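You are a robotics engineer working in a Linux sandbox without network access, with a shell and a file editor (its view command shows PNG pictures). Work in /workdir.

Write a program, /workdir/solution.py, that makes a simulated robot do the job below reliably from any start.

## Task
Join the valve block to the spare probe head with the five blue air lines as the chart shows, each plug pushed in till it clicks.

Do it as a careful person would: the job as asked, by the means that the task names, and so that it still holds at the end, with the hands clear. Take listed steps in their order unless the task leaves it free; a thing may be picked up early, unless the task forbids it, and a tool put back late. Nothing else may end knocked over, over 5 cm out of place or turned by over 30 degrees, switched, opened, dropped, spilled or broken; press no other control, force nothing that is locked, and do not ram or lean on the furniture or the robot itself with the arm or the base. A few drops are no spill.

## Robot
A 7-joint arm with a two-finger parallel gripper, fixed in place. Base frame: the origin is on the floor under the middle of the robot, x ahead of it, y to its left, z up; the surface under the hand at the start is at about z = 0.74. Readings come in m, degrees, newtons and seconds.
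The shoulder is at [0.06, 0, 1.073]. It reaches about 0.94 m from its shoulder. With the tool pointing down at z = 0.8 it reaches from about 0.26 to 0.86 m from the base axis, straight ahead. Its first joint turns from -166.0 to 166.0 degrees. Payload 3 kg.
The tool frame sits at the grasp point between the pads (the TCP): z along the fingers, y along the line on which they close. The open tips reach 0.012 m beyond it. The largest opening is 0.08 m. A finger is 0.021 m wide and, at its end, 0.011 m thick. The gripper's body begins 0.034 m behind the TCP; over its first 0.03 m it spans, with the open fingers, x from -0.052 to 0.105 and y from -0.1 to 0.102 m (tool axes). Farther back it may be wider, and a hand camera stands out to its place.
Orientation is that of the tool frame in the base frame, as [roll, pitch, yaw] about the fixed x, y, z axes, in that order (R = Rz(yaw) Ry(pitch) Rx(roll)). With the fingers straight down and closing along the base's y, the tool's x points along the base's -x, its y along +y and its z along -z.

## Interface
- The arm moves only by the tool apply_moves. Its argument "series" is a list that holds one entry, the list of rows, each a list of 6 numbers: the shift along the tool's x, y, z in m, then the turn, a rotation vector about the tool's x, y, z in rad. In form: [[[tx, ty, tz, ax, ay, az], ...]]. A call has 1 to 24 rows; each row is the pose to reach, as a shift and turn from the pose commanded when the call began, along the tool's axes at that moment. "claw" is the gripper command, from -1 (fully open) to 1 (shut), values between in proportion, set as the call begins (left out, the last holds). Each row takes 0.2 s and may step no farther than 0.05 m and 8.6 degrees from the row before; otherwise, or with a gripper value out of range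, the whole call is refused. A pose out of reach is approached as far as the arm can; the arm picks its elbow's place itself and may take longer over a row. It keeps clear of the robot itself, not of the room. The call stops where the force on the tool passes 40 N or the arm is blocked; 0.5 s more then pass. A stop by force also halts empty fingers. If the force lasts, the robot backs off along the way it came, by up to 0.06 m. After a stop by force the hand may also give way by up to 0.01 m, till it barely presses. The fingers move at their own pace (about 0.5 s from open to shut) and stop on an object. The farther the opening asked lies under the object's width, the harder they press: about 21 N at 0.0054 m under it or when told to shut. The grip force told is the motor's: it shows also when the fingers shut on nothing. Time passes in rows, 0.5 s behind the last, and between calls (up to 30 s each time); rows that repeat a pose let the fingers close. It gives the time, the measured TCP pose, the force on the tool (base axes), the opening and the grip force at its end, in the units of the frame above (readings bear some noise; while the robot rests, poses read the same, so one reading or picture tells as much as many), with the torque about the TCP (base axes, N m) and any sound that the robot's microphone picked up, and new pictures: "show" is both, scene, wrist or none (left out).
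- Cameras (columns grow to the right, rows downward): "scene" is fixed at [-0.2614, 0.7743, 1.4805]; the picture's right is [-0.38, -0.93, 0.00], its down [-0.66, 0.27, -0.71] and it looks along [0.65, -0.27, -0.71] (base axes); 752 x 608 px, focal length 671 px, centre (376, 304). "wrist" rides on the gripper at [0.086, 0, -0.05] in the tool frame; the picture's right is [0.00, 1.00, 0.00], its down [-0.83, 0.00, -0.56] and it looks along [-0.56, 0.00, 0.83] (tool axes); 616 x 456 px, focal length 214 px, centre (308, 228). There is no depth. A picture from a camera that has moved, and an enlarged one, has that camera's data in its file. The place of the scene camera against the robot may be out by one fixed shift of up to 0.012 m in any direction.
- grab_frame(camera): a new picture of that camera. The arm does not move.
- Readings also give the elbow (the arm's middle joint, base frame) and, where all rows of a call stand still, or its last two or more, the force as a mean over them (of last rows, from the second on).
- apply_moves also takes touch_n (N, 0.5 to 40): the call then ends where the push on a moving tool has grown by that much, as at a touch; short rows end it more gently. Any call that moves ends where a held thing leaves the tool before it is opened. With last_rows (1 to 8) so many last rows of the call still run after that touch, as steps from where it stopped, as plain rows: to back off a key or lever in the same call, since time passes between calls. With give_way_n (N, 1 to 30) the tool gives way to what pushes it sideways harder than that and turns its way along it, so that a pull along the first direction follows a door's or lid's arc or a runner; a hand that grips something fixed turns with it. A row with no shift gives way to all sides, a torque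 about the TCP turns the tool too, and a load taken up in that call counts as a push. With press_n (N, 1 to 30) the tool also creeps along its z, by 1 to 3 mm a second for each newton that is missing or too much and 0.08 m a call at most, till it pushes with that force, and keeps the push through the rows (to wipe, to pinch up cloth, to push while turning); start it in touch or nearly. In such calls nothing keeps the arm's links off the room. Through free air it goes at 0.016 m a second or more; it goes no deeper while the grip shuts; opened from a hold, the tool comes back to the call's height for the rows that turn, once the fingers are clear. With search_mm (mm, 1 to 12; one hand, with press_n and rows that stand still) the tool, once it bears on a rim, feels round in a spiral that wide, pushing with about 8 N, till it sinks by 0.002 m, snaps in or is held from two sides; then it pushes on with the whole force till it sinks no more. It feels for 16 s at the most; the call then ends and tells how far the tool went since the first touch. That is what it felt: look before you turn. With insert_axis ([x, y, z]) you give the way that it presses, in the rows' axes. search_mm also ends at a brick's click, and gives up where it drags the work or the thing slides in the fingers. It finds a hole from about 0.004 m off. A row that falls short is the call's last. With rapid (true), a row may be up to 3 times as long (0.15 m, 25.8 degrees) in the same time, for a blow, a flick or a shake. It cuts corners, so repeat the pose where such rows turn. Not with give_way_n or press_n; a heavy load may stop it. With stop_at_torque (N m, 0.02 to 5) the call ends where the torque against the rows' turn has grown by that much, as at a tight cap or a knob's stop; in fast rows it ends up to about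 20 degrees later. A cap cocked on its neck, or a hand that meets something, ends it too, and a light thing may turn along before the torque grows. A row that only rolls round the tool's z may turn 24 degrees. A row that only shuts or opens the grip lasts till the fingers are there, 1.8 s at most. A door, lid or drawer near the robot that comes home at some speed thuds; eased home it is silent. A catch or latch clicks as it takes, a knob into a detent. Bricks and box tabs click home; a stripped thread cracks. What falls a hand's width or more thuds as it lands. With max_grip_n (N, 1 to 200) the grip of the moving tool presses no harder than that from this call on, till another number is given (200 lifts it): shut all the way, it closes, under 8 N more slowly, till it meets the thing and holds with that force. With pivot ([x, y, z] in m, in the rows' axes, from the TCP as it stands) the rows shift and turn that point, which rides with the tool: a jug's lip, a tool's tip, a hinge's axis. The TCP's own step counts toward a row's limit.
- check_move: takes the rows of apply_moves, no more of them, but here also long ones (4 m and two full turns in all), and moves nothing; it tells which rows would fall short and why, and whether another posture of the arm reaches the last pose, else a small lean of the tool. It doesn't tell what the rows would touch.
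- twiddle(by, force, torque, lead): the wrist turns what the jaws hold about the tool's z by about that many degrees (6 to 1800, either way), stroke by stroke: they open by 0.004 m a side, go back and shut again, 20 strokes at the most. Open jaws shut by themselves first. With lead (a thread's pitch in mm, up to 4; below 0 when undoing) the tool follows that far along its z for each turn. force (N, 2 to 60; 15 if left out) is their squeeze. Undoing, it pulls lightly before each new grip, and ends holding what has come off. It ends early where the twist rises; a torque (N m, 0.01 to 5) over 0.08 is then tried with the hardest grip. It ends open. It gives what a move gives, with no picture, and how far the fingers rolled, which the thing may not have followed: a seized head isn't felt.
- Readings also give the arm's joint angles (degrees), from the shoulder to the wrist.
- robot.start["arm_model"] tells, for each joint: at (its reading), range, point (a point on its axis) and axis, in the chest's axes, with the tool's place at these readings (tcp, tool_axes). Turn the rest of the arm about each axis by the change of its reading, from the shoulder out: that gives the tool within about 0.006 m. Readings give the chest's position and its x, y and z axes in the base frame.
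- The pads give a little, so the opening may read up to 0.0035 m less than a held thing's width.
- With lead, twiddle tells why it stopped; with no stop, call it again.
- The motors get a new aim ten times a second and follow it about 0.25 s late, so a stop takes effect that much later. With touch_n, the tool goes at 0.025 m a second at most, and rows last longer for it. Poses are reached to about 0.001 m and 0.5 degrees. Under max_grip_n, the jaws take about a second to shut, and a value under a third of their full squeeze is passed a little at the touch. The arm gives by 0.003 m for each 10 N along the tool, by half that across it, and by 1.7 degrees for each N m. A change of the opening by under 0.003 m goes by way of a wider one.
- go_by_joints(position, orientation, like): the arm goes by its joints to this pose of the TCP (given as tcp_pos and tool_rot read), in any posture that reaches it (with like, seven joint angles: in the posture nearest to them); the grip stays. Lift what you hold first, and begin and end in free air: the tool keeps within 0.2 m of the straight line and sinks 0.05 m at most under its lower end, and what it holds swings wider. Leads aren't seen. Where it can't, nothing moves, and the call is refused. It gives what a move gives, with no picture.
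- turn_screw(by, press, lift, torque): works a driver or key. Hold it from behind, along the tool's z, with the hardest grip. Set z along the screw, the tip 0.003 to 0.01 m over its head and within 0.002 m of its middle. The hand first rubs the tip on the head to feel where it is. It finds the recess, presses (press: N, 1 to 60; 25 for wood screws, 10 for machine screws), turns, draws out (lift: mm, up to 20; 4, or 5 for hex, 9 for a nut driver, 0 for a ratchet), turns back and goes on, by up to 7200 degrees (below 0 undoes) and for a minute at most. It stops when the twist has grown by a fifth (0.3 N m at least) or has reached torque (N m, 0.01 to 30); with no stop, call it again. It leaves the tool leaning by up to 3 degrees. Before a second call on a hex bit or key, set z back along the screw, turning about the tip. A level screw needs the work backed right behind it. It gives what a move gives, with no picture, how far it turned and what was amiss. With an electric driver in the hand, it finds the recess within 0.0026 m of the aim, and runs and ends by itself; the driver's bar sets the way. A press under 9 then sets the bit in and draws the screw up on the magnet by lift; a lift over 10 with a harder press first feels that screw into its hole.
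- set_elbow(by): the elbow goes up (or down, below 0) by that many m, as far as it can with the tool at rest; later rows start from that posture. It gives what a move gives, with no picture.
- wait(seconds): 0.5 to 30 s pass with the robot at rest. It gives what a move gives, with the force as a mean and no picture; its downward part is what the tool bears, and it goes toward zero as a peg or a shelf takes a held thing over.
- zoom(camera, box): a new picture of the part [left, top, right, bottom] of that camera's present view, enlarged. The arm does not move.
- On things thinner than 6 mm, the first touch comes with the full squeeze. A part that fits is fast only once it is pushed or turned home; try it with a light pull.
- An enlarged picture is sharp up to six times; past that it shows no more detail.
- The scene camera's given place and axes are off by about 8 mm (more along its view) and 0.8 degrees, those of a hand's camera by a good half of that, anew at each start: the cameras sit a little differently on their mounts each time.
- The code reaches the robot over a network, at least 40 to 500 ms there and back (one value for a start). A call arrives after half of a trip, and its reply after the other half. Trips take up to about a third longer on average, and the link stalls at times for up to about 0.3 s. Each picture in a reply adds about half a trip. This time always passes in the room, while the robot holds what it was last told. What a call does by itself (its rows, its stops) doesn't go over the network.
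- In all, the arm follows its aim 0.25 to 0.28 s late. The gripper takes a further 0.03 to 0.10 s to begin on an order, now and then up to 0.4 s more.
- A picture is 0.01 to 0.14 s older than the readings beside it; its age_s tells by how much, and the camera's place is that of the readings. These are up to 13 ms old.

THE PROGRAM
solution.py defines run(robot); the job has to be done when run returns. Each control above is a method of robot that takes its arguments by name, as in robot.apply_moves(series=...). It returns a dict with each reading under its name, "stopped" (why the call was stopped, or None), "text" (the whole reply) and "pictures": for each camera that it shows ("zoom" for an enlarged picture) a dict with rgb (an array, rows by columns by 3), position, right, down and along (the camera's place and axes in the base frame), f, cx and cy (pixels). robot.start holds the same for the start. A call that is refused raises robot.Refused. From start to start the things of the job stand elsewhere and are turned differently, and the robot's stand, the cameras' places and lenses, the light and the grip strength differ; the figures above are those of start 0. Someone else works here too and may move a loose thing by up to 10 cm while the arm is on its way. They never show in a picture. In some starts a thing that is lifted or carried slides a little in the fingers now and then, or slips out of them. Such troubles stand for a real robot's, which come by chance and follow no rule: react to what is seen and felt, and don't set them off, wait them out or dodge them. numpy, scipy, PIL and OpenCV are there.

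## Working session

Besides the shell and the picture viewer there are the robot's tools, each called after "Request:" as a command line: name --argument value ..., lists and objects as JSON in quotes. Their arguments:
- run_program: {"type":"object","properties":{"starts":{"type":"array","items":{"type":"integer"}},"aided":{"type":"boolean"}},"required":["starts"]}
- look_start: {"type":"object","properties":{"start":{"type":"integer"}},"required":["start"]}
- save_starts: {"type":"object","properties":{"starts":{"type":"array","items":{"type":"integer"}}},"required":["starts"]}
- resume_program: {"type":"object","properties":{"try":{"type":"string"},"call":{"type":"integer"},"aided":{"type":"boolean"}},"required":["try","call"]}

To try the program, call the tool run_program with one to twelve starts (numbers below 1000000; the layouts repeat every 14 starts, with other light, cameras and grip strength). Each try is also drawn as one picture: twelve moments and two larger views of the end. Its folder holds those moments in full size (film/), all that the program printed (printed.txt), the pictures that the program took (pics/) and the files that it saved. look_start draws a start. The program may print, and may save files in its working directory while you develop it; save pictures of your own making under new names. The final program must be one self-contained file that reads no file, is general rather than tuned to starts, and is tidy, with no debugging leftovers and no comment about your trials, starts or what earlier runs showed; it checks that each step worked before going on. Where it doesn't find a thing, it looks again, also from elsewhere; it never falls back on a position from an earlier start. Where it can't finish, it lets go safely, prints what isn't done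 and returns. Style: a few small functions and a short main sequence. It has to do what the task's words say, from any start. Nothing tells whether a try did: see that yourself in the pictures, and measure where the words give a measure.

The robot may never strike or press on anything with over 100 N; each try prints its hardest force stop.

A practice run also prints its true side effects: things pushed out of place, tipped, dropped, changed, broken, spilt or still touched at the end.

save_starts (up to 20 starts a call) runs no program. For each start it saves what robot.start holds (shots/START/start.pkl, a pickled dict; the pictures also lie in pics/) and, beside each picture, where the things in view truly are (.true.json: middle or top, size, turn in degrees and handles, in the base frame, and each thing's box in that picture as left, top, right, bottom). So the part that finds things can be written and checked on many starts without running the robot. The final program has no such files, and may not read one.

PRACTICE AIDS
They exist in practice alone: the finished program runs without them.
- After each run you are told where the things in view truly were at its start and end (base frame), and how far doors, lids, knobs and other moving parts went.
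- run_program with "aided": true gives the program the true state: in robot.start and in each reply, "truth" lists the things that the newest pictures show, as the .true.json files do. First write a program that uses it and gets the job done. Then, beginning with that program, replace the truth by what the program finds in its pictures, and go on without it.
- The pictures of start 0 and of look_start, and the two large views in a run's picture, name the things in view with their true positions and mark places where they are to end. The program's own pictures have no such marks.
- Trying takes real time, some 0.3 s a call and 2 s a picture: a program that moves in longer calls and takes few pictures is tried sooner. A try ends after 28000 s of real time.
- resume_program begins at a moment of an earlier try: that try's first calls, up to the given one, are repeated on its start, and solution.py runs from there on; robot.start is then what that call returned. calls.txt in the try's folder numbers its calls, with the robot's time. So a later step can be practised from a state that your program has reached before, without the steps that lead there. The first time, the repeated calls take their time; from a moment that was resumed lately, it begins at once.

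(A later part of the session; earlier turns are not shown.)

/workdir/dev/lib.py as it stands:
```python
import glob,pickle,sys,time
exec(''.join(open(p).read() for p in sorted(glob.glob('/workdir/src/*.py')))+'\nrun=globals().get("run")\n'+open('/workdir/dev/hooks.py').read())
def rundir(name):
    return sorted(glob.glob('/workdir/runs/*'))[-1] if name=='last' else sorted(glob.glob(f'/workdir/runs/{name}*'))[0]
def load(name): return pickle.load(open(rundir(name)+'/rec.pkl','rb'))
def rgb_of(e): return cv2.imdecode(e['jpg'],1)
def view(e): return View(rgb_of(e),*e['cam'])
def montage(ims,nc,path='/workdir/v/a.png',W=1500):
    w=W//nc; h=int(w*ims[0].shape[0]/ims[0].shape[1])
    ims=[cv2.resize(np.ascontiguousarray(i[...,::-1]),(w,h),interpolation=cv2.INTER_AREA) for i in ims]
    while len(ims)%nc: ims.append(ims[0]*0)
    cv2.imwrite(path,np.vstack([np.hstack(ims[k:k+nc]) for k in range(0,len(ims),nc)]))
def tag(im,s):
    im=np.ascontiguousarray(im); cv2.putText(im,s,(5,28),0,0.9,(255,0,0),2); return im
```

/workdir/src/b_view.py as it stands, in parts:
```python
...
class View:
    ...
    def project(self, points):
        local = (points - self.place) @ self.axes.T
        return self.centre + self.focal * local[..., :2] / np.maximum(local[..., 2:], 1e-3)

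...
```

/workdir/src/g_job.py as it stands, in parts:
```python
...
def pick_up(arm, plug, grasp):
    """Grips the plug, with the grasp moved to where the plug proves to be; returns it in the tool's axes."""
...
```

```bash
cd /workdir && for d in runs/032_start*; do echo "== $d"; grep -h "^variant\|^wiggle\|limit at\|^SETBACK" $d/log.txt | cut -c1-170; done
```

```text
== runs/032_start27
variant high 8 [ 2.2133 -0.0479  4.05  ]
variant low 8 [-0.5702 -3.5713  3.13  ]
variant over 8 [ 1.2878 -1.187   5.28  ]
variant az75 8 [ 1.6643 -3.697   3.18  ]
variant az135 8 [ 1.9682 -3.4776  6.83  ]
variant high 6 [1.7234 2.7024 4.47  ]
variant low 6 [2.4745 0.5109 4.75  ]
variant over 6 [1.3986 2.0375 3.59  ]
variant az75 6 [ 0.9213 -2.8985  4.31  ]
variant az135 6 [ 0.0572 -0.9475  7.22  ]
== runs/032_start40
  [41 pick_up] [-177.9 -220.3   16.5] [-172   43    0] miss 1.3 0.1 F [-0.4 -0.2  0.6] gap 21.9 q [33, 59, 58, 128, 61, -6, 43] el 1.2 stopped in row 13: the force on the
variant high 8 [1.0693 0.5271 4.17  ]
variant low 8 [ 0.3241 -0.397   4.53  ]
variant over 8 [ 0.167  -0.8915  4.72  ]
variant az75 8 [-1.1986 -1.1914  5.8   ]
variant az135 8 [-0.9075 -0.7892  7.21  ]
variant high 6 [ 0.2663 -0.7928  4.21  ]
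variant low 6 [ 1.7651 -3.2368  3.41  ]
variant over 6 [0.6226 0.1113 3.84  ]
variant az75 6 [0.9689 0.0607 3.97  ]
variant az135 6 [ 0.9514 -1.0565  6.3   ]
== runs/032_start42
variant high 8 [0.1411 0.1136 3.68  ]
variant low 8 [ 1.5999 -2.8588  2.96  ]
variant over 8 [ 0.9266 -0.089   4.07  ]
variant az75 8 [0.2814 0.4534 3.72  ]
variant az135 8 [ 0.8283 -0.3298  7.1   ]
variant high 6 [ 1.3877 -0.5614  4.52  ]
variant low 6 [-0.0146 -2.1143  4.91  ]
variant over 6 [ 1.616  -1.2254  4.98  ]
variant az75 6 [ 1.0764 -0.5199  3.8   ]
variant az135 6 [ 1.2223 -1.962   8.49  ]
wiggle
wiggle
wiggle
wiggle
wiggle
wiggle
wiggle
wiggle
wiggle
wiggle
wiggle
wiggle
wiggle
wiggle
wiggle
wiggle
wiggle
wiggle
SETBACK the plug did not click
== runs/032_start43
variant high 8 [-0.8561  1.9019  3.37  ]
variant low 8 [-0.4019 -4.066   3.56  ]
variant over 8 [-0.0281 -0.5657  2.88  ]
variant az75 8 [2.5031 0.2977 3.9   ]
variant az135 8 [ 0.9688 -0.4028  5.24  ]
variant high 6 [-1.1595 -0.5094  4.57  ]
variant low 6 [ 0.58   -0.5231  3.44  ]
variant over 6 [2.8989 0.6938 4.16  ]
variant az75 6 [-0.0496  0.4596  2.93  ]
variant az135 6 [ 1.4145 -1.0178  5.98  ]
== runs/032_start45
SETBACK the plug is unclear from close by
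SETBACK the plug is unclear from close by
variant high 8 [-0.1131  1.5498  4.66  ]
variant low 8 [-1.0908  0.3878  3.7   ]
variant over 8 [-1.0288 -0.5921  3.88  ]
variant az75 8 [ 0.0597  0.1301 -0.12  ]
variant az135 8 [ 0.8207 -0.3384  7.53  ]
variant high 6 [-0.0703  0.1399  5.16  ]
variant low 6 [0.24   0.0205 5.01  ]
variant over 6 [ 2.1701 -0.0356  4.65  ]
variant az75 6 [-0.8087 -0.6616  3.64  ]
variant az135 6 [ 1.2929 -1.4274  8.23  ]
== runs/032_start46
variant high 8 [ 1.4087 -1.717   4.2   ]
variant low 8 [ 1.6565 -2.0491  5.19  ]
variant over 8 [-0.2403 -0.0851  4.46  ]
variant az75 8 [ 1.8547 -2.3035  4.19  ]
variant az135 8 [-0.1986  0.6786  7.39  ]
wiggle
wiggle
wiggle
wiggle
wiggle
wiggle
wiggle
wiggle
wiggle
SETBACK the plug did not click
variant high 6 [-0.331  -1.5206  3.72  ]
variant low 6 [ 0.4457 -0.2329  3.39  ]
variant over 6 [0.6078 0.3965 3.53  ]
variant az75 6 [ 0.2856 -3.012   5.41  ]
variant az135 6 [ 0.7429 -0.4448  6.89  ]
wiggle
wiggle
wiggle
  [1539 push_home] [-67.1  84.8 135.8] [-105  -46    0] miss 14.2 0.6 F [ 0.6 -6.4  5. ] gap 11.1 q [95, 50, -32, 92, -41, 14, 88] el 1.22 heard: snap stopped in row 5: t
== runs/032_start47
variant high 8 [0.4103 0.0553 4.74  ]
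variant low 8 [-0.4671 -2.339   6.25  ]
variant over 8 [-0.0067  0.1202  2.02  ]
variant az75 8 [ 1.0586 -0.6398  3.32  ]
variant az135 8 [ 0.5995 -0.4898  5.74  ]
wiggle
wiggle
wiggle
variant high 6 [0.9206 2.6487 4.84  ]
variant low 6 [-2.192   2.2203  3.44  ]
variant over 6 [ 2.1827 -2.9203  4.02  ]
variant az75 6 [ 2.657 -2.745  3.44 ]
variant az135 6 [ 0.4299 -0.461   4.63  ]
== runs/032_start48
variant high 8 [0.6791 0.3105 3.95  ]
variant low 8 [-1.7048 -0.8259  2.74  ]
variant over 8 [0.1415 0.0989 4.89  ]
variant az75 8 [ 1.9633 -2.8867  3.62  ]
variant az135 8 [-0.5243 -1.2582  8.63  ]
SETBACK the line's far end is not in view
wiggle
variant high 6 [0.2618 0.1907 3.71  ]
variant low 6 [-1.7162  2.3986  3.49  ]
variant over 6 [-1.4647 -1.1372  4.04  ]
variant az75 6 [ 0.6787 -0.0854  4.55  ]
variant az135 6 [-2.856   0.7944  5.65  ]
== runs/032_start49
variant high 8 [-1.5327 -2.271   3.51  ]
variant low 8 [ 0.0496 -0.1343  4.61  ]
variant over 8 [-1.9506 -1.3592  2.87  ]
variant az75 8 [-0.917 -2.914  4.11 ]
variant az135 8 [ 0.7782 -0.5509  7.97  ]
  [925 pick_up] [ -73.5 -175.8   16.2] [101  46   0] miss 1.2 0.1 F [ 0.1 -0.3 -0.1] gap 21.6 q [46, 36, 36, 136, -138, 45, -34] el 1.29 stopped in row 14: the force on t
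SETBACK no place for the far end is in reach
wiggle
wiggle
wiggle
variant high 6 [-1.7447 -2.3985  3.8   ]
variant low 6 [-1.1507 -2.3697  3.56  ]
variant over 6 [ 0.198 -0.014  4.43 ]
variant az75 6 [-0.7767 -1.4148  3.79  ]
variant az135 6 [-0.9545 -0.1068  7.18  ]
== runs/032_start50
variant high 8 [-0.5163  0.1054  4.93  ]
variant low 8 [-1.4524  2.084   4.06  ]
variant over 8 [ 0.5105 -1.0176  4.71  ]
variant az75 8 [-1.0886 -0.2419  3.33  ]
variant az135 8 [1.6536 0.7376 6.85  ]
wiggle
wiggle
wiggle
wiggle
wiggle
wiggle
wiggle
wiggle
wiggle
wiggle
wiggle
wiggle
  [767 push_home] [ 60.3  91.3 128.1] [-105  -45    0] miss 1.7 0.0 F [ 0.1 -0.6  1.4] gap 0.0 q [118, 48, -55, 122, -24, -6, 80] el 1.25 stopped in row 6: the force on t
wiggle
wiggle
SETBACK the plug does not sit between the pads
SETBACK the line's far end is not in view
SETBACK the line's far end is not in view
SETBACK the line's far end is not in view
wiggle
wiggle
wiggle
wiggle
  [1223 pick_up] [  25.7 -152.    16.8] [-175   47    0] miss 1.7 0.2 F [ 2.3 -0.6  4.2] gap 20.3 q [38, 33, 31, 138, 89, 29, 18] el 1.3 stopped in row 1: the force on th
variant high 6 [-2.2188 -1.1343  4.19  ]
variant low 6 [-0.8793 -3.4448  4.44  ]
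variant over 6 [-0.1693 -0.2689  4.55  ]
variant az75 6 [-0.0354  0.0212  3.96  ]
variant az135 6 [-0.4525 -0.0289  7.65  ]
```

```bash
cd /workdir && cat > /tmp/t40.py <<'E'
exec(open('/workdir/dev/lib.py').read())
probe=sys.argv[1]
ims=[]
for s in sys.argv[2:]:
    R=load('032_start'+s)
    for name in ("high","low","over","az75","az135"):
        es=[e for e in R if e['label']==f"V {name} {probe}"]
        if not es: ims.append(np.zeros((300,400,3),np.uint8)); continue
        e=es[0]; v=view(e); c=v.project(np.array([e['port']+0.008*Z]))[0]
        im=rgb_of(e); h,w=im.shape[:2]
        r=int(w*0.3); x0=int(np.clip(c[0]-r,0,w-2*r)); y0=int(np.clip(c[1]-r*0.75,0,h-1.5*r))
        im=cv2.resize(im[y0:y0+int(1.5*r),x0:x0+2*r],(400,300))
        ims.append(tag(im,f"{s} {name}"))
montage(ims,5)
E
python /tmp/t40.py 8 27 40 42 43 45; grep -h "pop" runs/032_start*/log.txt | cut -c1-140
```

```text
  [394 pull_out] [ 90.3  -8.6 125.6] [-122  -45    0] miss 0.9 0.1 F [0.8 0.4 0. ] gap 10.6 q [140, 46, -60, 126, -20, 18, 99] el 1.26 heard
  [799 plug_probe] [   7.4 -100.8  200.9] [-105   25    0] miss 1.3 0.3 F [-0.7  1.1  0.5] gap 10.6 q [113, 28, -94, 137, 41, 76, 7] el 1.35
  [888 pull_out] [125.4  85.6 201.4] [-105  -45    0] miss 0.6 0.3 F [-0.3  0.2 -0.8] gap 10.3 q [-98, -30, 107, 149, -11, -18, 49] el 1.34 
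  [634 plug_probe] [   8.5 -101.5  198.5] [-105   25    0] miss 2.2 0.3 F [ 0.5  0.2 -0.9] gap 10.6 q [66, 25, -2, 102, 16, 74, 27] el 1.32 
  [722 pull_out] [125.4  85.6 200.8] [-105  -45    0] miss 0.3 0.1 F [-0.1  0.3 -0.5] gap 10.4 q [88, 36, -40, 111, -38, -1, 70] el 1.29 hea
  [614 plug_probe] [   8.2 -100.4  200.5] [-105   25    0] miss 0.7 0.2 F [ 0.7 -0.  -0.3] gap 10.5 q [97, 18, -21, 114, 26, 69, 32] el 1.35
  [691 pull_out] [125.4  85.6 200.8] [-105  -45    0] miss 0.1 0.2 F [-0.1  1.3 -0.9] gap 10.3 q [117, 32, -57, 124, -49, 3, 91] el 1.32 hea
  [720 plug_probe] [  8.2 -99.6 200.4] [-105   25    0] miss 0.6 0.2 F [ 1.3 -0.1  0.4] gap 10.3 q [91, 20, -27, 113, 23, 73, 22] el 1.35 he
  [846 pull_out] [126.3  85.4 200.7] [-105  -45    0] miss 0.9 0.2 F [ 0.2  0.4 -0.3] gap 10.5 q [103, 35, -52, 124, -23, -7, 59] el 1.3 hea
  [618 plug_probe] [   7.9 -100.   199.4] [-105   25    0] miss 0.7 0.3 F [-0.4  1.1  0.6] gap 10.4 q [97, 15, -26, 119, 25, 69, 28] el 1.36
  [836 pull_out] [-53.4  -8.5 125.3] [-122  -45   -1] miss 0.5 0.5 F [-0.5 -0.6  0.1] gap 10.5 q [138, 46, -55, 120, -21, 24, 101] el 1.26 h
  [1027 pull_out] [125.7  84.9 200.7] [-105  -45    0] miss 0.6 0.2 F [-0.5  0.4  0.5] gap 10.5 q [118, 34, -63, 128, -46, -4, 86] el 1.31 h
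```

View /workdir/v/a.png

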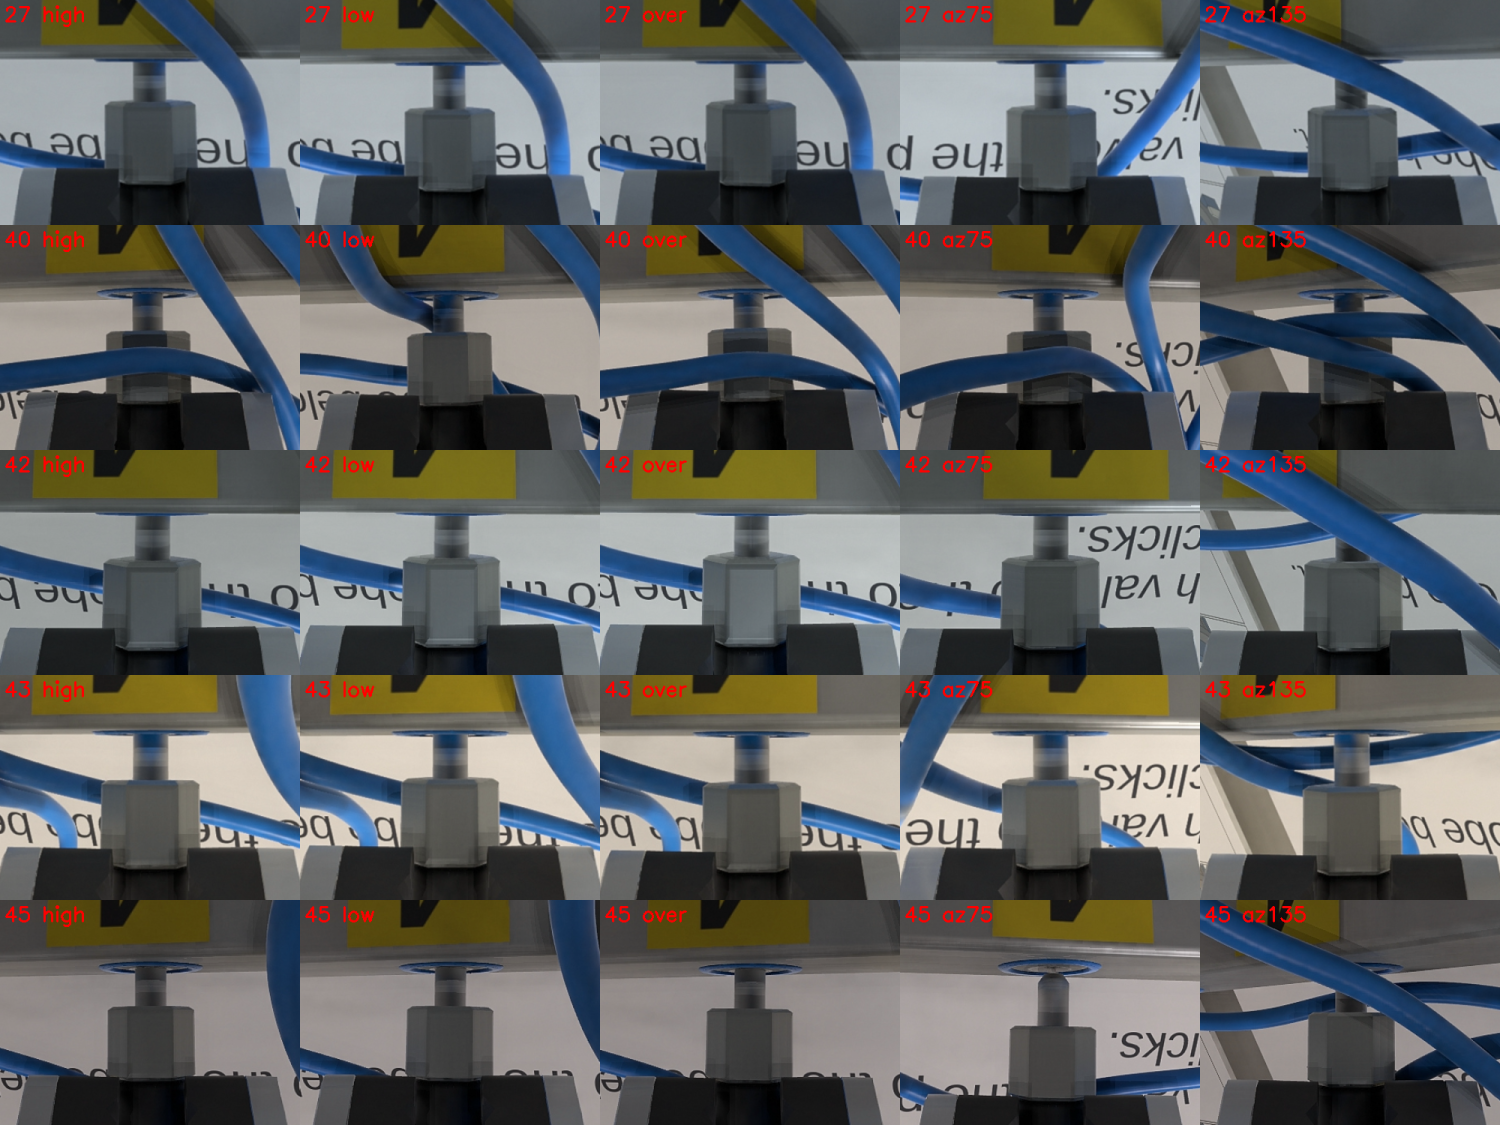

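```bash
cd /workdir && python /tmp/t40.py 8 46 47 48 49 50; cp v/a.png v/b.png;  python /tmp/t40.py 6 42 46 47 27 40
```

```text
(no output)
```

View /workdir/v/b.png

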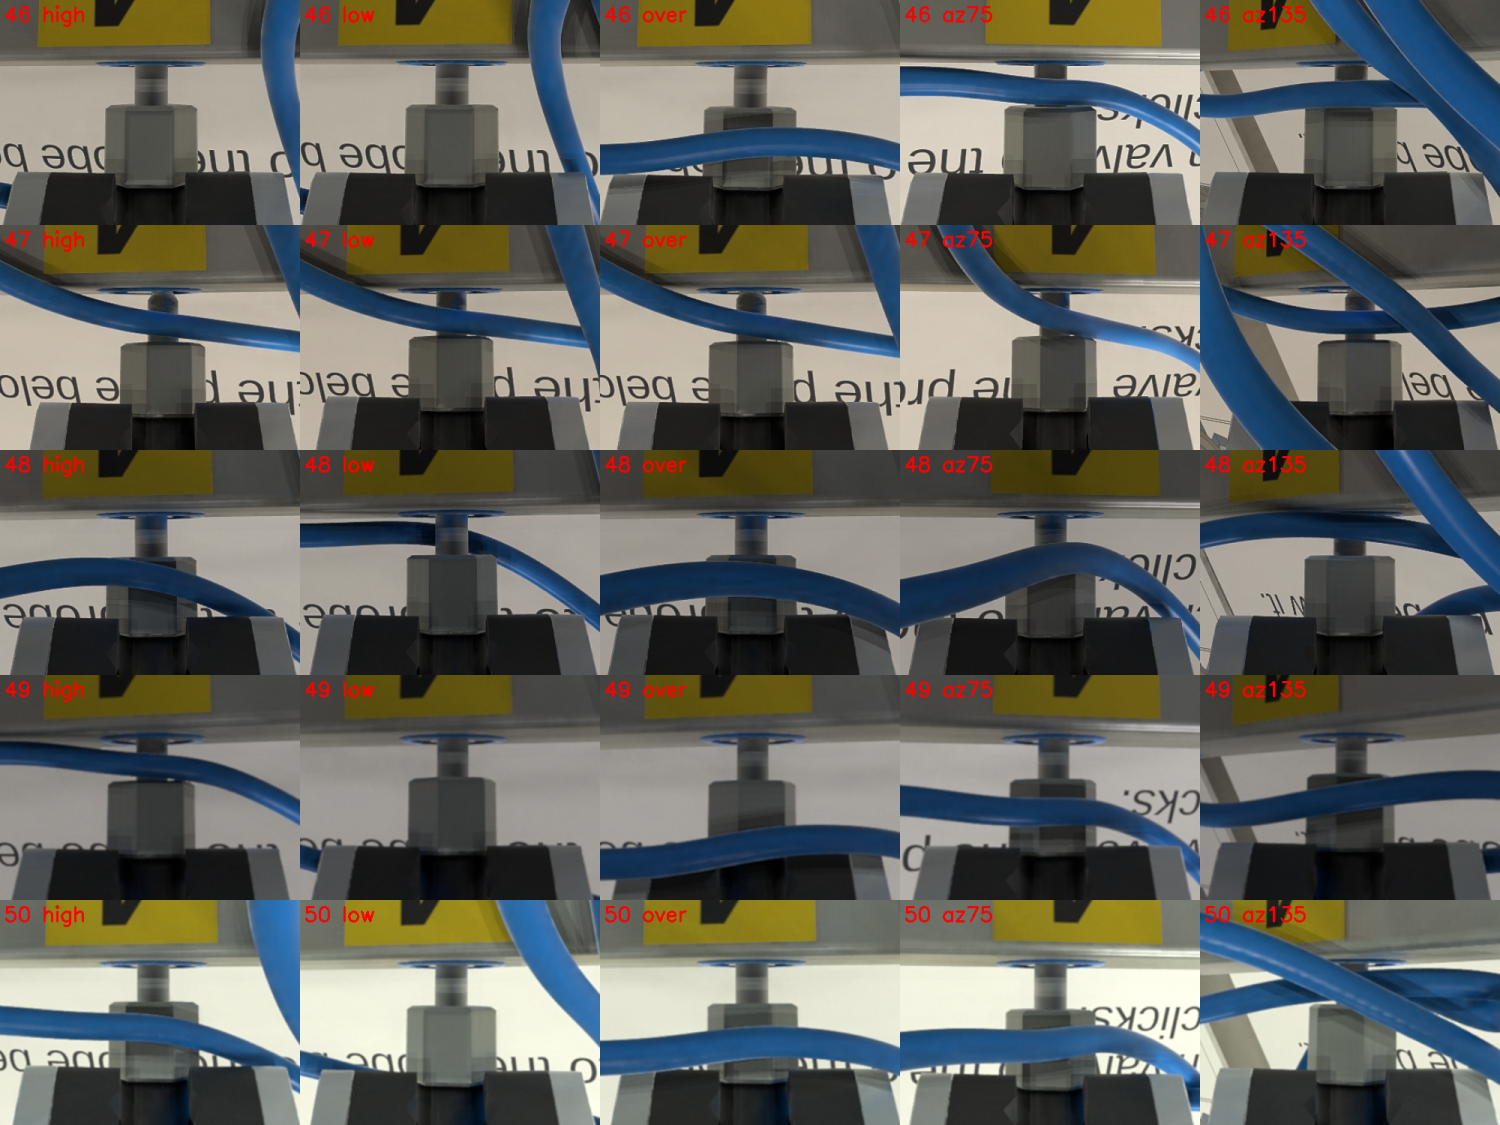

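View /workdir/v/a.png

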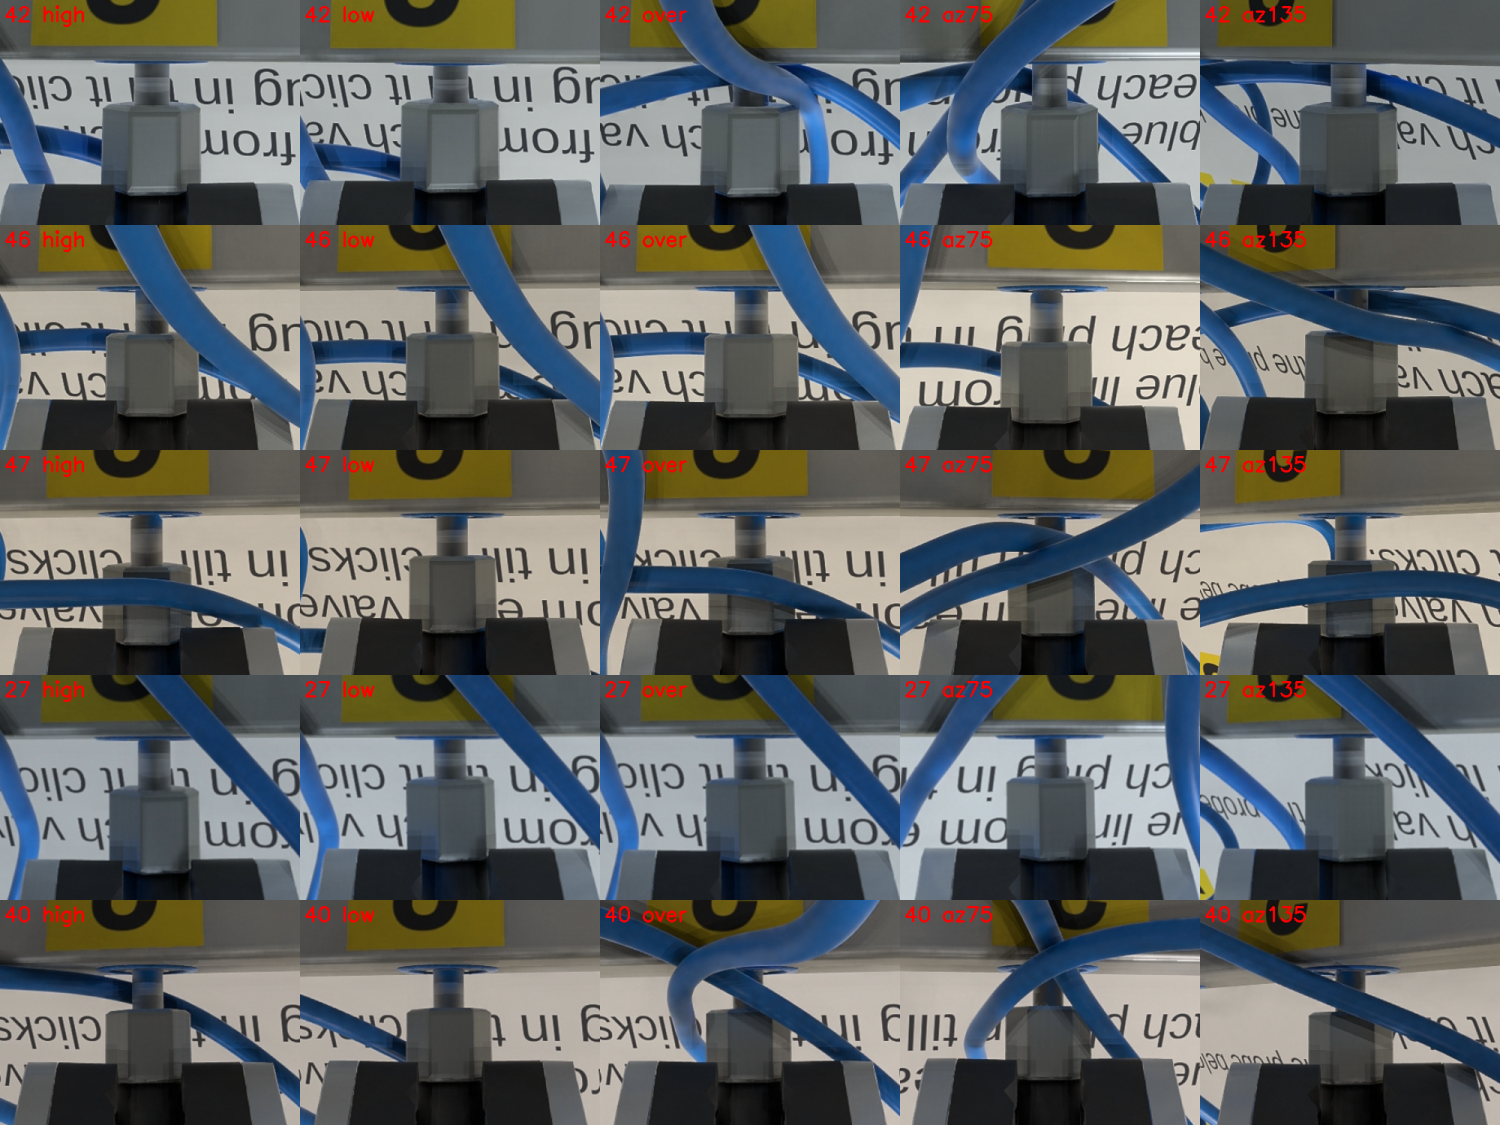

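```bash
cd /workdir && python /tmp/t40.py 6 43 45 48 49 50; grep -B6 "plug_probe.*pop" runs/032_start46/log.txt | cut -c1-120; grep -h "limit\|stopped in row" runs/032_start*/log.txt | grep -v touch | cut -c1-330
```

```text
  [624 creep] [ 62.1  85.  145.8] [-105  -45    0] miss 0.6 0.2 F [0.1 0.3 0.4] gap 10.5 q [92, 45, -40, 105, -40, 0, 81
  [625 plug_probe] [ 61.6  84.8 143.5] [-105  -45    0] miss 1.3 0.1 F [-0.6 -0.1  2.2] gap 10.6 q [93, 46, -40, 105, -4
  [627 plug_probe] [ 61.3  84.8 142. ] [-105  -45    0] miss 1.7 0.1 F [-0.2 -0.1  4.5] gap 10.6 q [93, 46, -41, 105, -4
  <pic 67 plug_probe>
variant over 8 [-0.2403 -0.0851  4.46  ]
  [629 plug_probe] [ 60.9  86.3 155.7] [-105  -45    0] miss 1.3 0.3 F [ 0.7 -0.1 -0.1] gap 10.6 q [92, 44, -40, 105, -4
  [634 plug_probe] [   8.5 -101.5  198.5] [-105   25    0] miss 2.2 0.3 F [ 0.5  0.2 -0.9] gap 10.6 q [66, 25, -2, 102, 
  [41 pick_up] [-177.9 -220.3   16.5] [-172   43    0] miss 1.3 0.1 F [-0.4 -0.2  0.6] gap 21.9 q [33, 59, 58, 128, 61, -6, 43] el 1.2 stopped in row 13: the force on the tool passed its limit at 40 N (the readings are from after the stop)
  [1539 push_home] [-67.1  84.8 135.8] [-105  -46    0] miss 14.2 0.6 F [ 0.6 -6.4  5. ] gap 11.1 q [95, 50, -32, 92, -41, 14, 88] el 1.22 heard: snap stopped in row 5: the force on the tool passed its limit at 40 N (the readings are from after the stop)
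  [925 pick_up] [ -73.5 -175.8   16.2] [101  46   0] miss 1.2 0.1 F [ 0.1 -0.3 -0.1] gap 21.6 q [46, 36, 36, 136, -138, 45, -34] el 1.29 stopped in row 14: the force on the tool passed its limit at 40 N (the readings are from after the stop)
  [767 push_home] [ 60.3  91.3 128.1] [-105  -45    0] miss 1.7 0.0 F [ 0.1 -0.6  1.4] gap 0.0 q [118, 48, -55, 122, -24, -6, 80] el 1.25 stopped in row 6: the force on the tool passed its limit at 40 N (the readings are from after the stop)
  [1223 pick_up] [  25.7 -152.    16.8] [-175   47    0] miss 1.7 0.2 F [ 2.3 -0.6  4.2] gap 20.3 q [38, 33, 31, 138, 89, 29, 18] el 1.3 stopped in row 1: the force on the tool passed its limit at 40 N (the readings are from after the stop)
```

View /workdir/v/a.png

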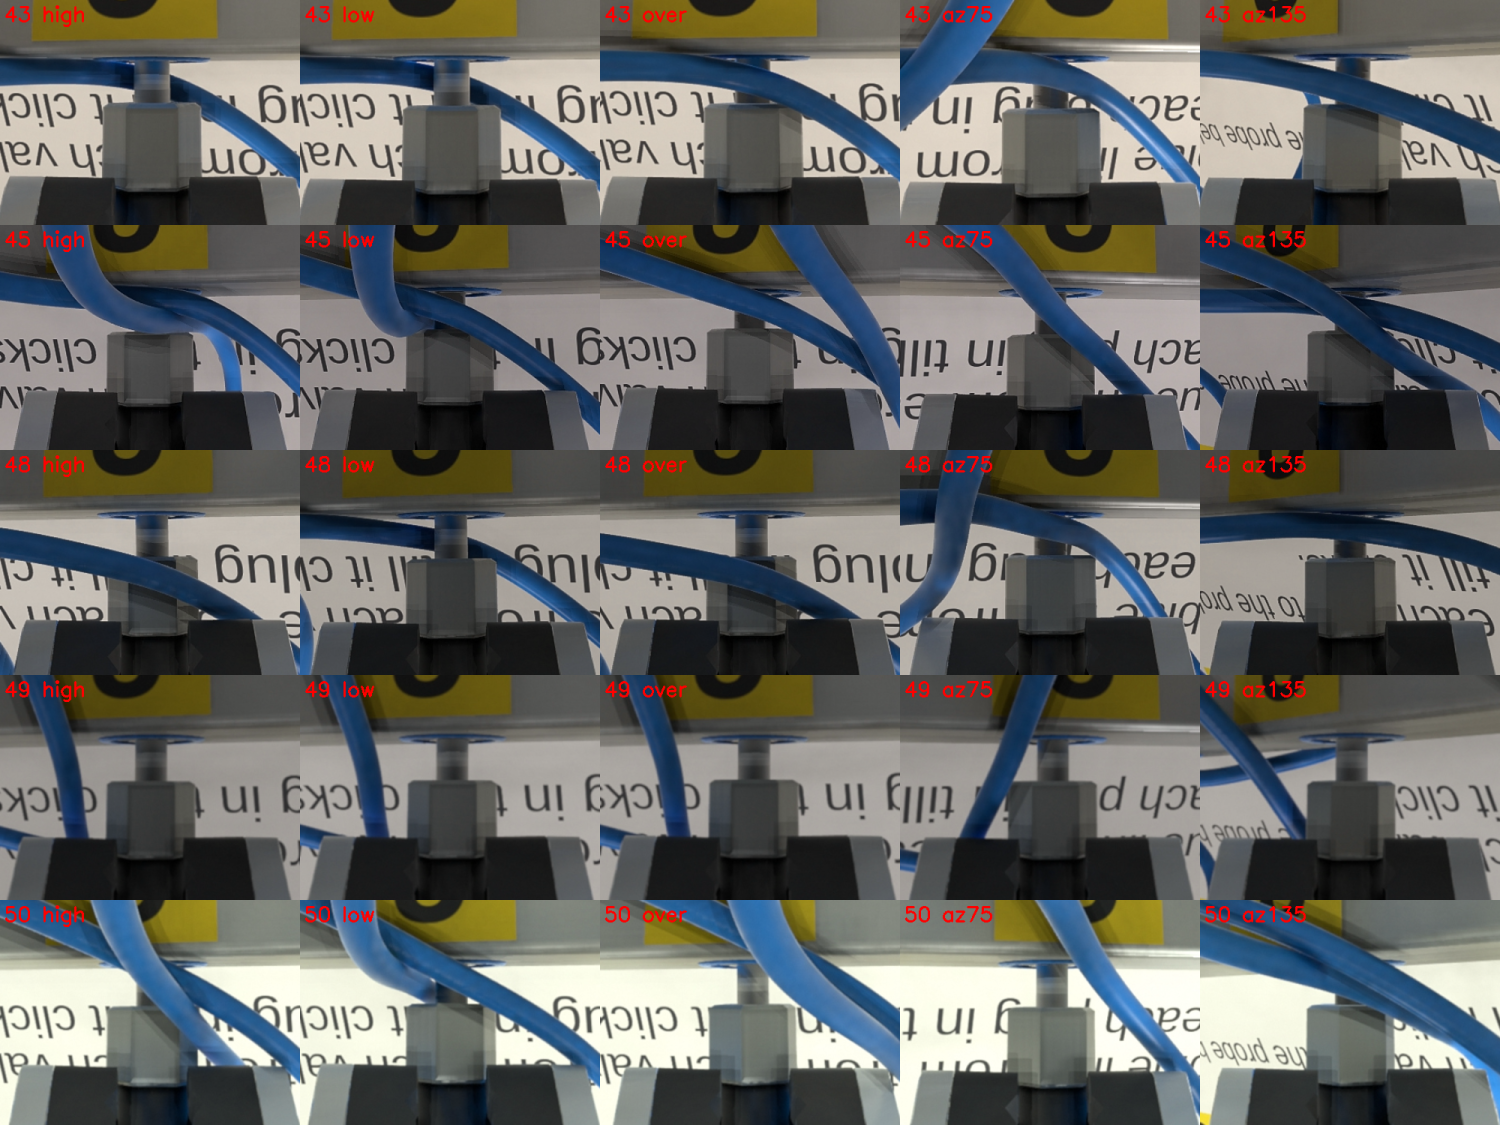

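```bash
cd /workdir && ls runs/032_start40; for s in 40 46 49 50; do grep -ih "hardest\|force stop" runs/032_start$s/*.txt | grep -v "^  \[" | cut -c1-300 | head -3; done; grep -B9 -A4 "pick_up.*limit at" runs/032_start{40,49,50}/log.txt | cut -d: -f2- | sed 's/^runs[^ ]*//' | cut -c1-210; grep -c "pick_up.*limit at" runs/02*/log.txt | grep -v ":0"
```

```text
calls.txt
film
film.png
log.txt
pics
printed.txt
rec.pkl
solution.py
 Plug([ -91.  -216.     6.3],az180,ax[-1.  0.  0.],s1.00) Plug([ 93.  -58.    6.3],az10,ax[0.98 0.17 0.  ],s1.00) Plug([ -86.  -116.     6.3],az180,ax[-1.  0.  0.],s1.00) Plug([ 223.  -181.     6.3],az-20,ax[ 0
 Plug([-181.  -220.     6.3],az180,ax[-1.  0.  0.],s0.69) direct 9.6148
  [33 close_look] [-177.7 -154.5  126.6] [180  30   0] miss 1.4 0.2 F [ 0.1  0.6 -0.1] gap 21.9 q [60, 25, 30, 128, 46, 15, 87] el 1.33
  <pic 11 close_look>
  [35 close_look] [-178.5 -220.1   66.3] [-180   45    0] miss 0.4 0.1 F [-0.1  1.1 -0.3] gap 21.9 q [25, 65, 70, 133, 61, -19, 46] el 1.18
  <pic 12 close_look>
 Plug([-179.  -220.     6.3],az-170,ax[-0.98 -0.17  0.  ],s1.00) Plug([-179.  -220.     6.3],az-170,ax[-0.98 -0.17  0.  ],s1.00) Plug([-179.  -220.     6.3],az-170,ax[-0.98 -0.17  0.  ],s1.00) Plug([-179.2 -219
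  [37 pick_up] [-177.9 -218.6   36.6] [-172   43    0] miss 0.9 0.0 F [-0.2 -0.5 -0.3] gap 21.9 q [33, 54, 59, 130, 62, -3, 45] el 1.22
  [38 creep] [-177.1 -219.9   32.9] [-172   43    0] miss 0.6 0.1 F [-0.   0.2 -0.2] gap 21.9 q [33, 56, 59, 130, 62, -4, 44] el 1.22
  [41 pick_up] [-177.9 -220.3   16.5] [-172   43    0] miss 1.3 0.1 F [-0.4 -0.2  0.6] gap 21.9 q [33, 59, 58, 128, 61, -6, 43] el 1.2 stopped in row 13: the force on the tool passed its limit at 40 N (the read
  [43 pick_up] [-177.6 -220.    17.4] [-172   44    0] miss 1.0 0.1 F [0.7 0.  2.5] gap 11.1 q [33, 59, 58, 128, 61, -6, 43] el 1.2
  [45 draw] [-177.4 -220.    46.1] [-172   43    0] miss 0.7 0.0 F [-0.4 -0.1  0. ] gap 11.1 q [33, 52, 59, 130, 62, -3, 46] el 1.23
  [55 draw] [ -46.6 -182.7  234.4] [-172   45    0] miss 0.4 0.1 F [ 0.8 -0.6 -0.3] gap 11.1 q [-2, -10, 71, 142, 73, 56, 54] el 1.39
  [62 draw] [  -0.1 -149.6  385.1] [-172   45    0] miss 0.4 0.1 F [-0.  -0.1 -1.3] gap 11.0 q [1, -25, 52, 131, 65, 82, 65] el 1.38
--
 Plug([ -74.  -173.     6.3],az110,ax[-0.34  0.94  0.  ],s0.83) direct 11.801
  [912 close_look] [ -11.6 -146.6  229.5] [95 29  0] miss 0.9 0.1 F [0.4 0.1 0.6] gap 21.6 q [45, -6, 28, 150, -42, 12, -117] el 1.4
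  [914 close_look] [ -11.4 -154.7  127.4] [110  30   0] miss 2.5 0.4 F [-1.2 -0.4 -0.2] gap 21.6 q [36, 15, 30, 139, -111, 7, -72] el 1.36
  <pic 84 close_look>
  [917 close_look] [ -72.6 -176.7   66. ] [110  45   0] miss 1.7 0.1 F [-0.6  0.3 -0.7] gap 21.6 q [42, 27, 38, 139, -142, 34, -36] el 1.33
  <pic 85 close_look>
 Plug([ -72.  -173.     6.3],az100,ax[-0.17  0.98  0.  ],s0.97) Plug([ -72.  -174.     6.3],az100,ax[-0.17  0.98  0.  ],s0.97) Plug([ -72.2 -173.9    4.6],az100,ax[-0.17  0.98  0.  ],s1.00) Plug([ -73.5 -174.1 
  [920 pick_up] [ -72.5 -178.8   35.9] [101  46   0] miss 2.7 0.1 F [-0.3 -0.1  1.1] gap 21.6 q [45, 32, 37, 138, -136, 43, -34] el 1.31
  [922 creep] [ -72.6 -175.4   33.1] [101  46   0] miss 1.6 0.1 F [ 0.1  0.1 -0.4] gap 21.6 q [45, 33, 37, 138, -137, 43, -34] el 1.3
  [925 pick_up] [ -73.5 -175.8   16.2] [101  46   0] miss 1.2 0.1 F [ 0.1 -0.3 -0.1] gap 21.6 q [46, 36, 36, 136, -138, 45, -34] el 1.29 stopped in row 14: the force on the tool passed its limit at 40 N (the re
  [927 pick_up] [ -73.5 -175.5   15.8] [101  46   0] miss 0.5 0.0 F [-0.   0.2 -0. ] gap 10.8 q [46, 36, 36, 136, -138, 45, -34] el 1.29
  [930 draw] [ -73.9 -176.    45.5] [101  46   0] miss 0.8 0.0 F [-0.   0.6 -0.3] gap 10.8 q [45, 31, 37, 138, -135, 42, -35] el 1.31
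  [940 draw] [  42.9 -179.   250.3] [101  45   0] miss 1.3 0.2 F [-1.1 -0.1  0.4] gap 10.8 q [32, -16, 32, 148, -132, -1, -36] el 1.4
  [947 draw] [   0.5 -149.9  384.6] [101  45   0] miss 0.7 0.2 F [-0.4  0.3 -0.5] gap 10.8 q [-4, -36, 60, 126, -130, -33, -26] el 1.35
--
 Plug([  22.  -153.     6.3],az-170,ax[-0.98 -0.17  0.  ],s0.98) direct 8.5
  [1213 close_look] [ 13.5 -89.3 125. ] [-170   30    0] miss 1.3 0.2 F [0.1 0.1 0.2] gap 21.9 q [47, 16, 26, 136, 49, 29, 63] el 1.36
  <pic 142 close_look>
  [1215 close_look] [  22.8 -152.7   65.6] [-170   45    0] miss 1.4 0.2 F [-0.3 -0.3 -0.3] gap 21.9 q [39, 23, 32, 142, 79, 33, 29] el 1.33
  <pic 143 close_look>
 Plug([  22.  -153.     6.3],az-170,ax[-0.98 -0.17  0.  ],s1.00) Plug([  23.  -153.     6.3],az-170,ax[-0.98 -0.17  0.  ],s1.00) Plug([  22.7 -153.1    5.2],az-170,ax[-0.98 -0.17  0.  ],s1.00) Plug([  21.8 -152
  [1217 pick_up] [  24.6 -152.4   35.6] [-175   47    0] miss 1.4 0.3 F [-0.2 -0.6 -0.1] gap 21.9 q [38, 29, 32, 140, 88, 30, 21] el 1.32
  [1218 creep] [  24.3 -151.5   33.4] [-175   47    0] miss 0.7 0.3 F [ 0.2  0.4 -0. ] gap 21.9 q [38, 30, 32, 139, 88, 30, 21] el 1.31
  [1222 pick_up] [  24.7 -151.8   16.2] [-175   47    0] miss 0.7 0.2 F [-0.1  0.2 -0.3] gap 21.9 q [38, 33, 31, 138, 89, 29, 18] el 1.3
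  [1223 pick_up] [  25.7 -152.    16.8] [-175   47    0] miss 1.7 0.2 F [ 2.3 -0.6  4.2] gap 20.3 q [38, 33, 31, 138, 89, 29, 18] el 1.3 stopped in row 1: the force on the tool passed its limit at 40 N (the rea
  [1224 pick_up] [  24.7 -151.6   16.3] [-175   47    0] miss 1.2 0.1 F [0. 0. 0.] gap 12.0 q [38, 33, 31, 138, 89, 29, 18] el 1.3
 0.012
  [1226 pick_up] [  24.7 -151.6   16.4] [-175   47    0] miss 1.0 0.1 F [ 0.1 -0.1  0.1] gap 22.1 q [38, 33, 31, 138, 89, 29, 18] el 1.3
  [1227 pick_up] [  27.2 -151.7   16.4] [-175   47    0] miss 0.4 0.1 F [ 0.1 -0.  -0.1] gap 22.1 q [38, 33, 31, 138, 89, 29, 18] el 1.3
runs/025_start30/log.txt:1
```

```bash
cd /workdir && cat src/e_room.py; for r in 020 021 022 023 024 025 032; do echo -n "$r: "; cat runs/${r}_start*/log.txt 2>/dev/null | awk '/creep\]/{c=1;next} c&&/pick_up\]/{n++; if($0~/touch/)t++; if($0~/limit at/)l++} {c=0} END{print n,t,l}'; done
```

```text
# ---------------------------------------------------------------- room for the hand

def hand_spheres(step=0.015):
    """Centres and radii of spheres that fill the hand."""
    spheres = np.unique([(*point, radius) for (low, high), radius in zip(HAND, PADDING) for point in product(
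        *(np.linspace(a, b, 2 + int((b - a) / step)) for a, b in zip(low, high)))], axis=0)
    return spheres[:, :3], spheres[:, 3]


HAND_POINTS, HAND_RADII = hand_spheres()


def distances(boxes, points):
    """For each of the points, how far it is from each of the boxes."""
    low, high = np.array(boxes).transpose(1, 0, 2)
    return np.linalg.norm(np.maximum(np.maximum(low - points[:, None], points[:, None] - high), 0), axis=2)


def hand_room(pose, boxes):
    """How far the hand keeps from the boxes."""
    return np.min(distances(boxes, pose[:3] + HAND_POINTS @ axes_of(pose).T).T - HAND_RADII)


def room_among(clutter, pose):
    """How far the hand keeps from the clutter's points."""
    return np.min(distances(HAND, (clutter - pose[:3]) @ axes_of(pose)) - PADDING)


def above_bench(pose, margin):
    lowest = pose[2] + np.min(HAND_POINTS @ axes_of(pose)[2] - HAND_RADII)
    return shifted(pose, max(margin - lowest, 0) * Z)


def grasp_of(plug):
    """The leaning grasp from which a quarter turn of the hand stands the plug on its tip."""
    pitch = np.degrees(np.arcsin(plug.axis[2]))
    up = np.cross(plug.axis, unit(np.cross(Z, plug.axis)))
    point = plug.point + 0.009 * up - 0.0022 * plug.axis
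    return above_bench(pose_at(point, azimuth_of(plug.axis), 45 + np.clip(pitch, -15, 6)), 0)


def other_grasps(plug, course):
    """Grasps of the plug or its hose that serve only to move it, each with how awkward it is."""
    spots = [(plug.point + along * plug.axis, plug.axis, 0) for along in (0.002, 0.012)]
    spots += [(course[k], course[k - 1] - course[k + 1], k / 10) for k in (4, 7, 10) if k + 1 < len(course)]
    for (point, axis, cost), flip, yaw, lean, roll in product(spots, (0, 180), (0, -20, 20), (0, -20, 15, 30), (0, -12, 12)):
        pose = pose_at(point, azimuth_of(axis) + flip + yaw, lean, roll)
        awkwardness = cost + abs(yaw) / 40 + abs(roll) / 24 + abs(lean) / 200
        yield above_bench(shifted(pose, -0.005 * axes_of(pose)[:, 2]), 0.002), awkwardness


def upright(held, tip, azimuth):
    """The pose that holds the plug tip down at this point, with the hand toward azimuth."""
    axes = axes_of(pose_at(tip, azimuth, -45))
    axes = Rotation.align_vectors([-Z], [axes @ held.axis])[0].as_matrix() @ axes
    return pose_from(tip - axes @ (held.point + TIP * held.axis), axes)


def lying(held, place):
    """The pose that lays the held plug down like place."""
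    way = np.sign(held.axis[0])
    lean = np.clip(np.degrees(np.arctan2(way * held.axis[2], way * held.axis[0])), -20, 45)
    pose = pose_at(place.point, azimuth_of(way * place.axis), lean)
    return above_bench(shifted(pose, 0.002 * Z - axes_of(pose) @ held.point), 0.002)


def places_around(anchor, bearings, skew, boxes):
    """Places on the mat where a plug can be taken well, with its hose running toward the anchor."""
    places = [Plug(anchor * [1, 1, 0] + radius * level(bearing) + LYING_HEIGHT * Z, level(bearing + skew))
              for bearing, radius in product(np.arange(*bearings, 4.0), np.arange(0.15, 0.2, 0.006))]
    return [place for place in places if place.point[1] > -0.205 and abs(place.point[0]) < 0.19
            and hand_room(grasp_of(place), boxes + SURROUNDINGS) > 0.015]


def leeway(place, boxes):
    """The hand's room for taking a plug at this place, should the plug swing aside."""
    swung = (Plug(place.point, turn(Z, angle) @ place.axis) for angle in (-25, 25))
    return min(hand_room(grasp_of(plug), boxes + SURROUNDINGS) for plug in swung)


def clearness(place, clutter, wish):
    """High for a place that leaves the fingers room and lies near the point wished for."""
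    return min(room_among(clutter, grasp_of(place)), 0.018) - 0.05 * np.linalg.norm(place.point - wish)


# ---------------------------------------------------------------- what lies on the mat

class Survey:
    """The loose plugs and the hoses that some views of the mat show."""
    MIDDLE, REACH = np.array([0.0, -0.10, 0.0]), (0.31, 0.20)

    def __init__(self, views, boxes):
        self.views, self.plugs = views, []
        found = [plug for view in views for plug in spot_plugs(view, self.MIDDLE + LYING_HEIGHT * Z, *self.REACH)
                 if distances(boxes, np.linspace(plug.point, view.place, 120)).min() > 0.003]
        for plug in sorted(found, key=lambda plug: -plug.score):
            if plug.score > 0.3 and all(np.linalg.norm(plug.point - other.point) > 0.011 for other in self.plugs):
                self.plugs.append(plug)
        grid = patch(self.MIDDLE + 0.003 * Z, X, Y, *self.REACH, 0.0015)
        self.hoses = grid[self.blue_at(grid) > 0.6]
        self.courses = {id(plug): self.traced(plug) for plug in self.plugs}
        log("survey", *self.plugs)  # dev

    def blue_at(self, points):
        return np.max([view.sample(view.blue, points) for view in self.views], 0)

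    def course(self, plug):
        return self.courses[id(plug)]

    def traced(self, plug, step=0.004):
        """The way that the plug's hose takes, as it appears on the level of the mat."""
        start = (plug.point - 0.012 * plug.axis) * [1, 1, 0] + 0.003 * Z
        paths, headings, gains = start[None, None], np.array([azimuth_of(-plug.axis)]), np.zeros(1)
        bends = np.array([-18, -10, -4, 0, 4, 10, 18])
        for k in range(round((HOSE - 0.02) / step)):
            turned = headings[:, None] + bends
            ends = paths[:, -1:] + step * level(turned)
            gained = (gains[:, None] + 0.97 ** k * (self.blue_at(ends) - (bends / 20) ** 2)).ravel()
            order = np.argsort(-gained)
            cells = np.round(np.c_[ends.reshape(-1, 3) / 0.001, turned.ravel() / 5])[order]
            kept = order[np.sort(np.unique(cells, axis=0, return_index=True)[1])[:120]]
            paths = np.concatenate([paths[kept // len(bends)], ends.reshape(-1, 1, 3)[kept]], 1)
            headings, gains = turned.ravel()[kept], gained[kept]
        lost = np.convolve(self.blue_at(paths[:1])[0] < 0.3, np.ones(4), "valid") == 4
        return paths[0, :max(np.argmax(np.append(lost, True)), 1)]

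    def leads_to(self, plug, port):
        """Whether the plug's hose rises over the valve block near this port."""
        top = self.views[0].on_level(self.views[0].project(port + 0.04 * Z), 0.003)
        return any(point[1] > 0.02 and np.linalg.norm(point - top) < 0.095 for point in self.course(plug))

    def clutter(self, plug, lifted):
        """Points on all that lies here, but for this plug's end of its line or, if it is lifted, the whole line."""
        course = self.course(plug)
        collar = patch(plug.point - 0.006 * plug.axis, plug.axis, np.cross(Z, plug.axis), 0.006, 0.003, 0.003).reshape(-1, 3)
        gone = np.vstack([collar, course if lifted else course[:18]])
        points = [self.hoses[cKDTree(gone[:, :2]).query(self.hoses[:, :2])[0] > 0.006][::2], [[0, 1, 0]]]
        for other in self.plugs:
            if other is not plug and not (lifted and np.linalg.norm(other.point - gone[-1]) < 0.045):
                middle = other.point + 0.008 * other.axis + 0.005 * Z
                points.append(patch(middle, other.axis, np.cross(Z, other.axis), 0.018, 0.006, 0.003).reshape(-1, 3))
        return np.vstack(points)


020:   
021:   
022:   
023:   
024:   
025: 108 50 
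032: 145 73 2
```

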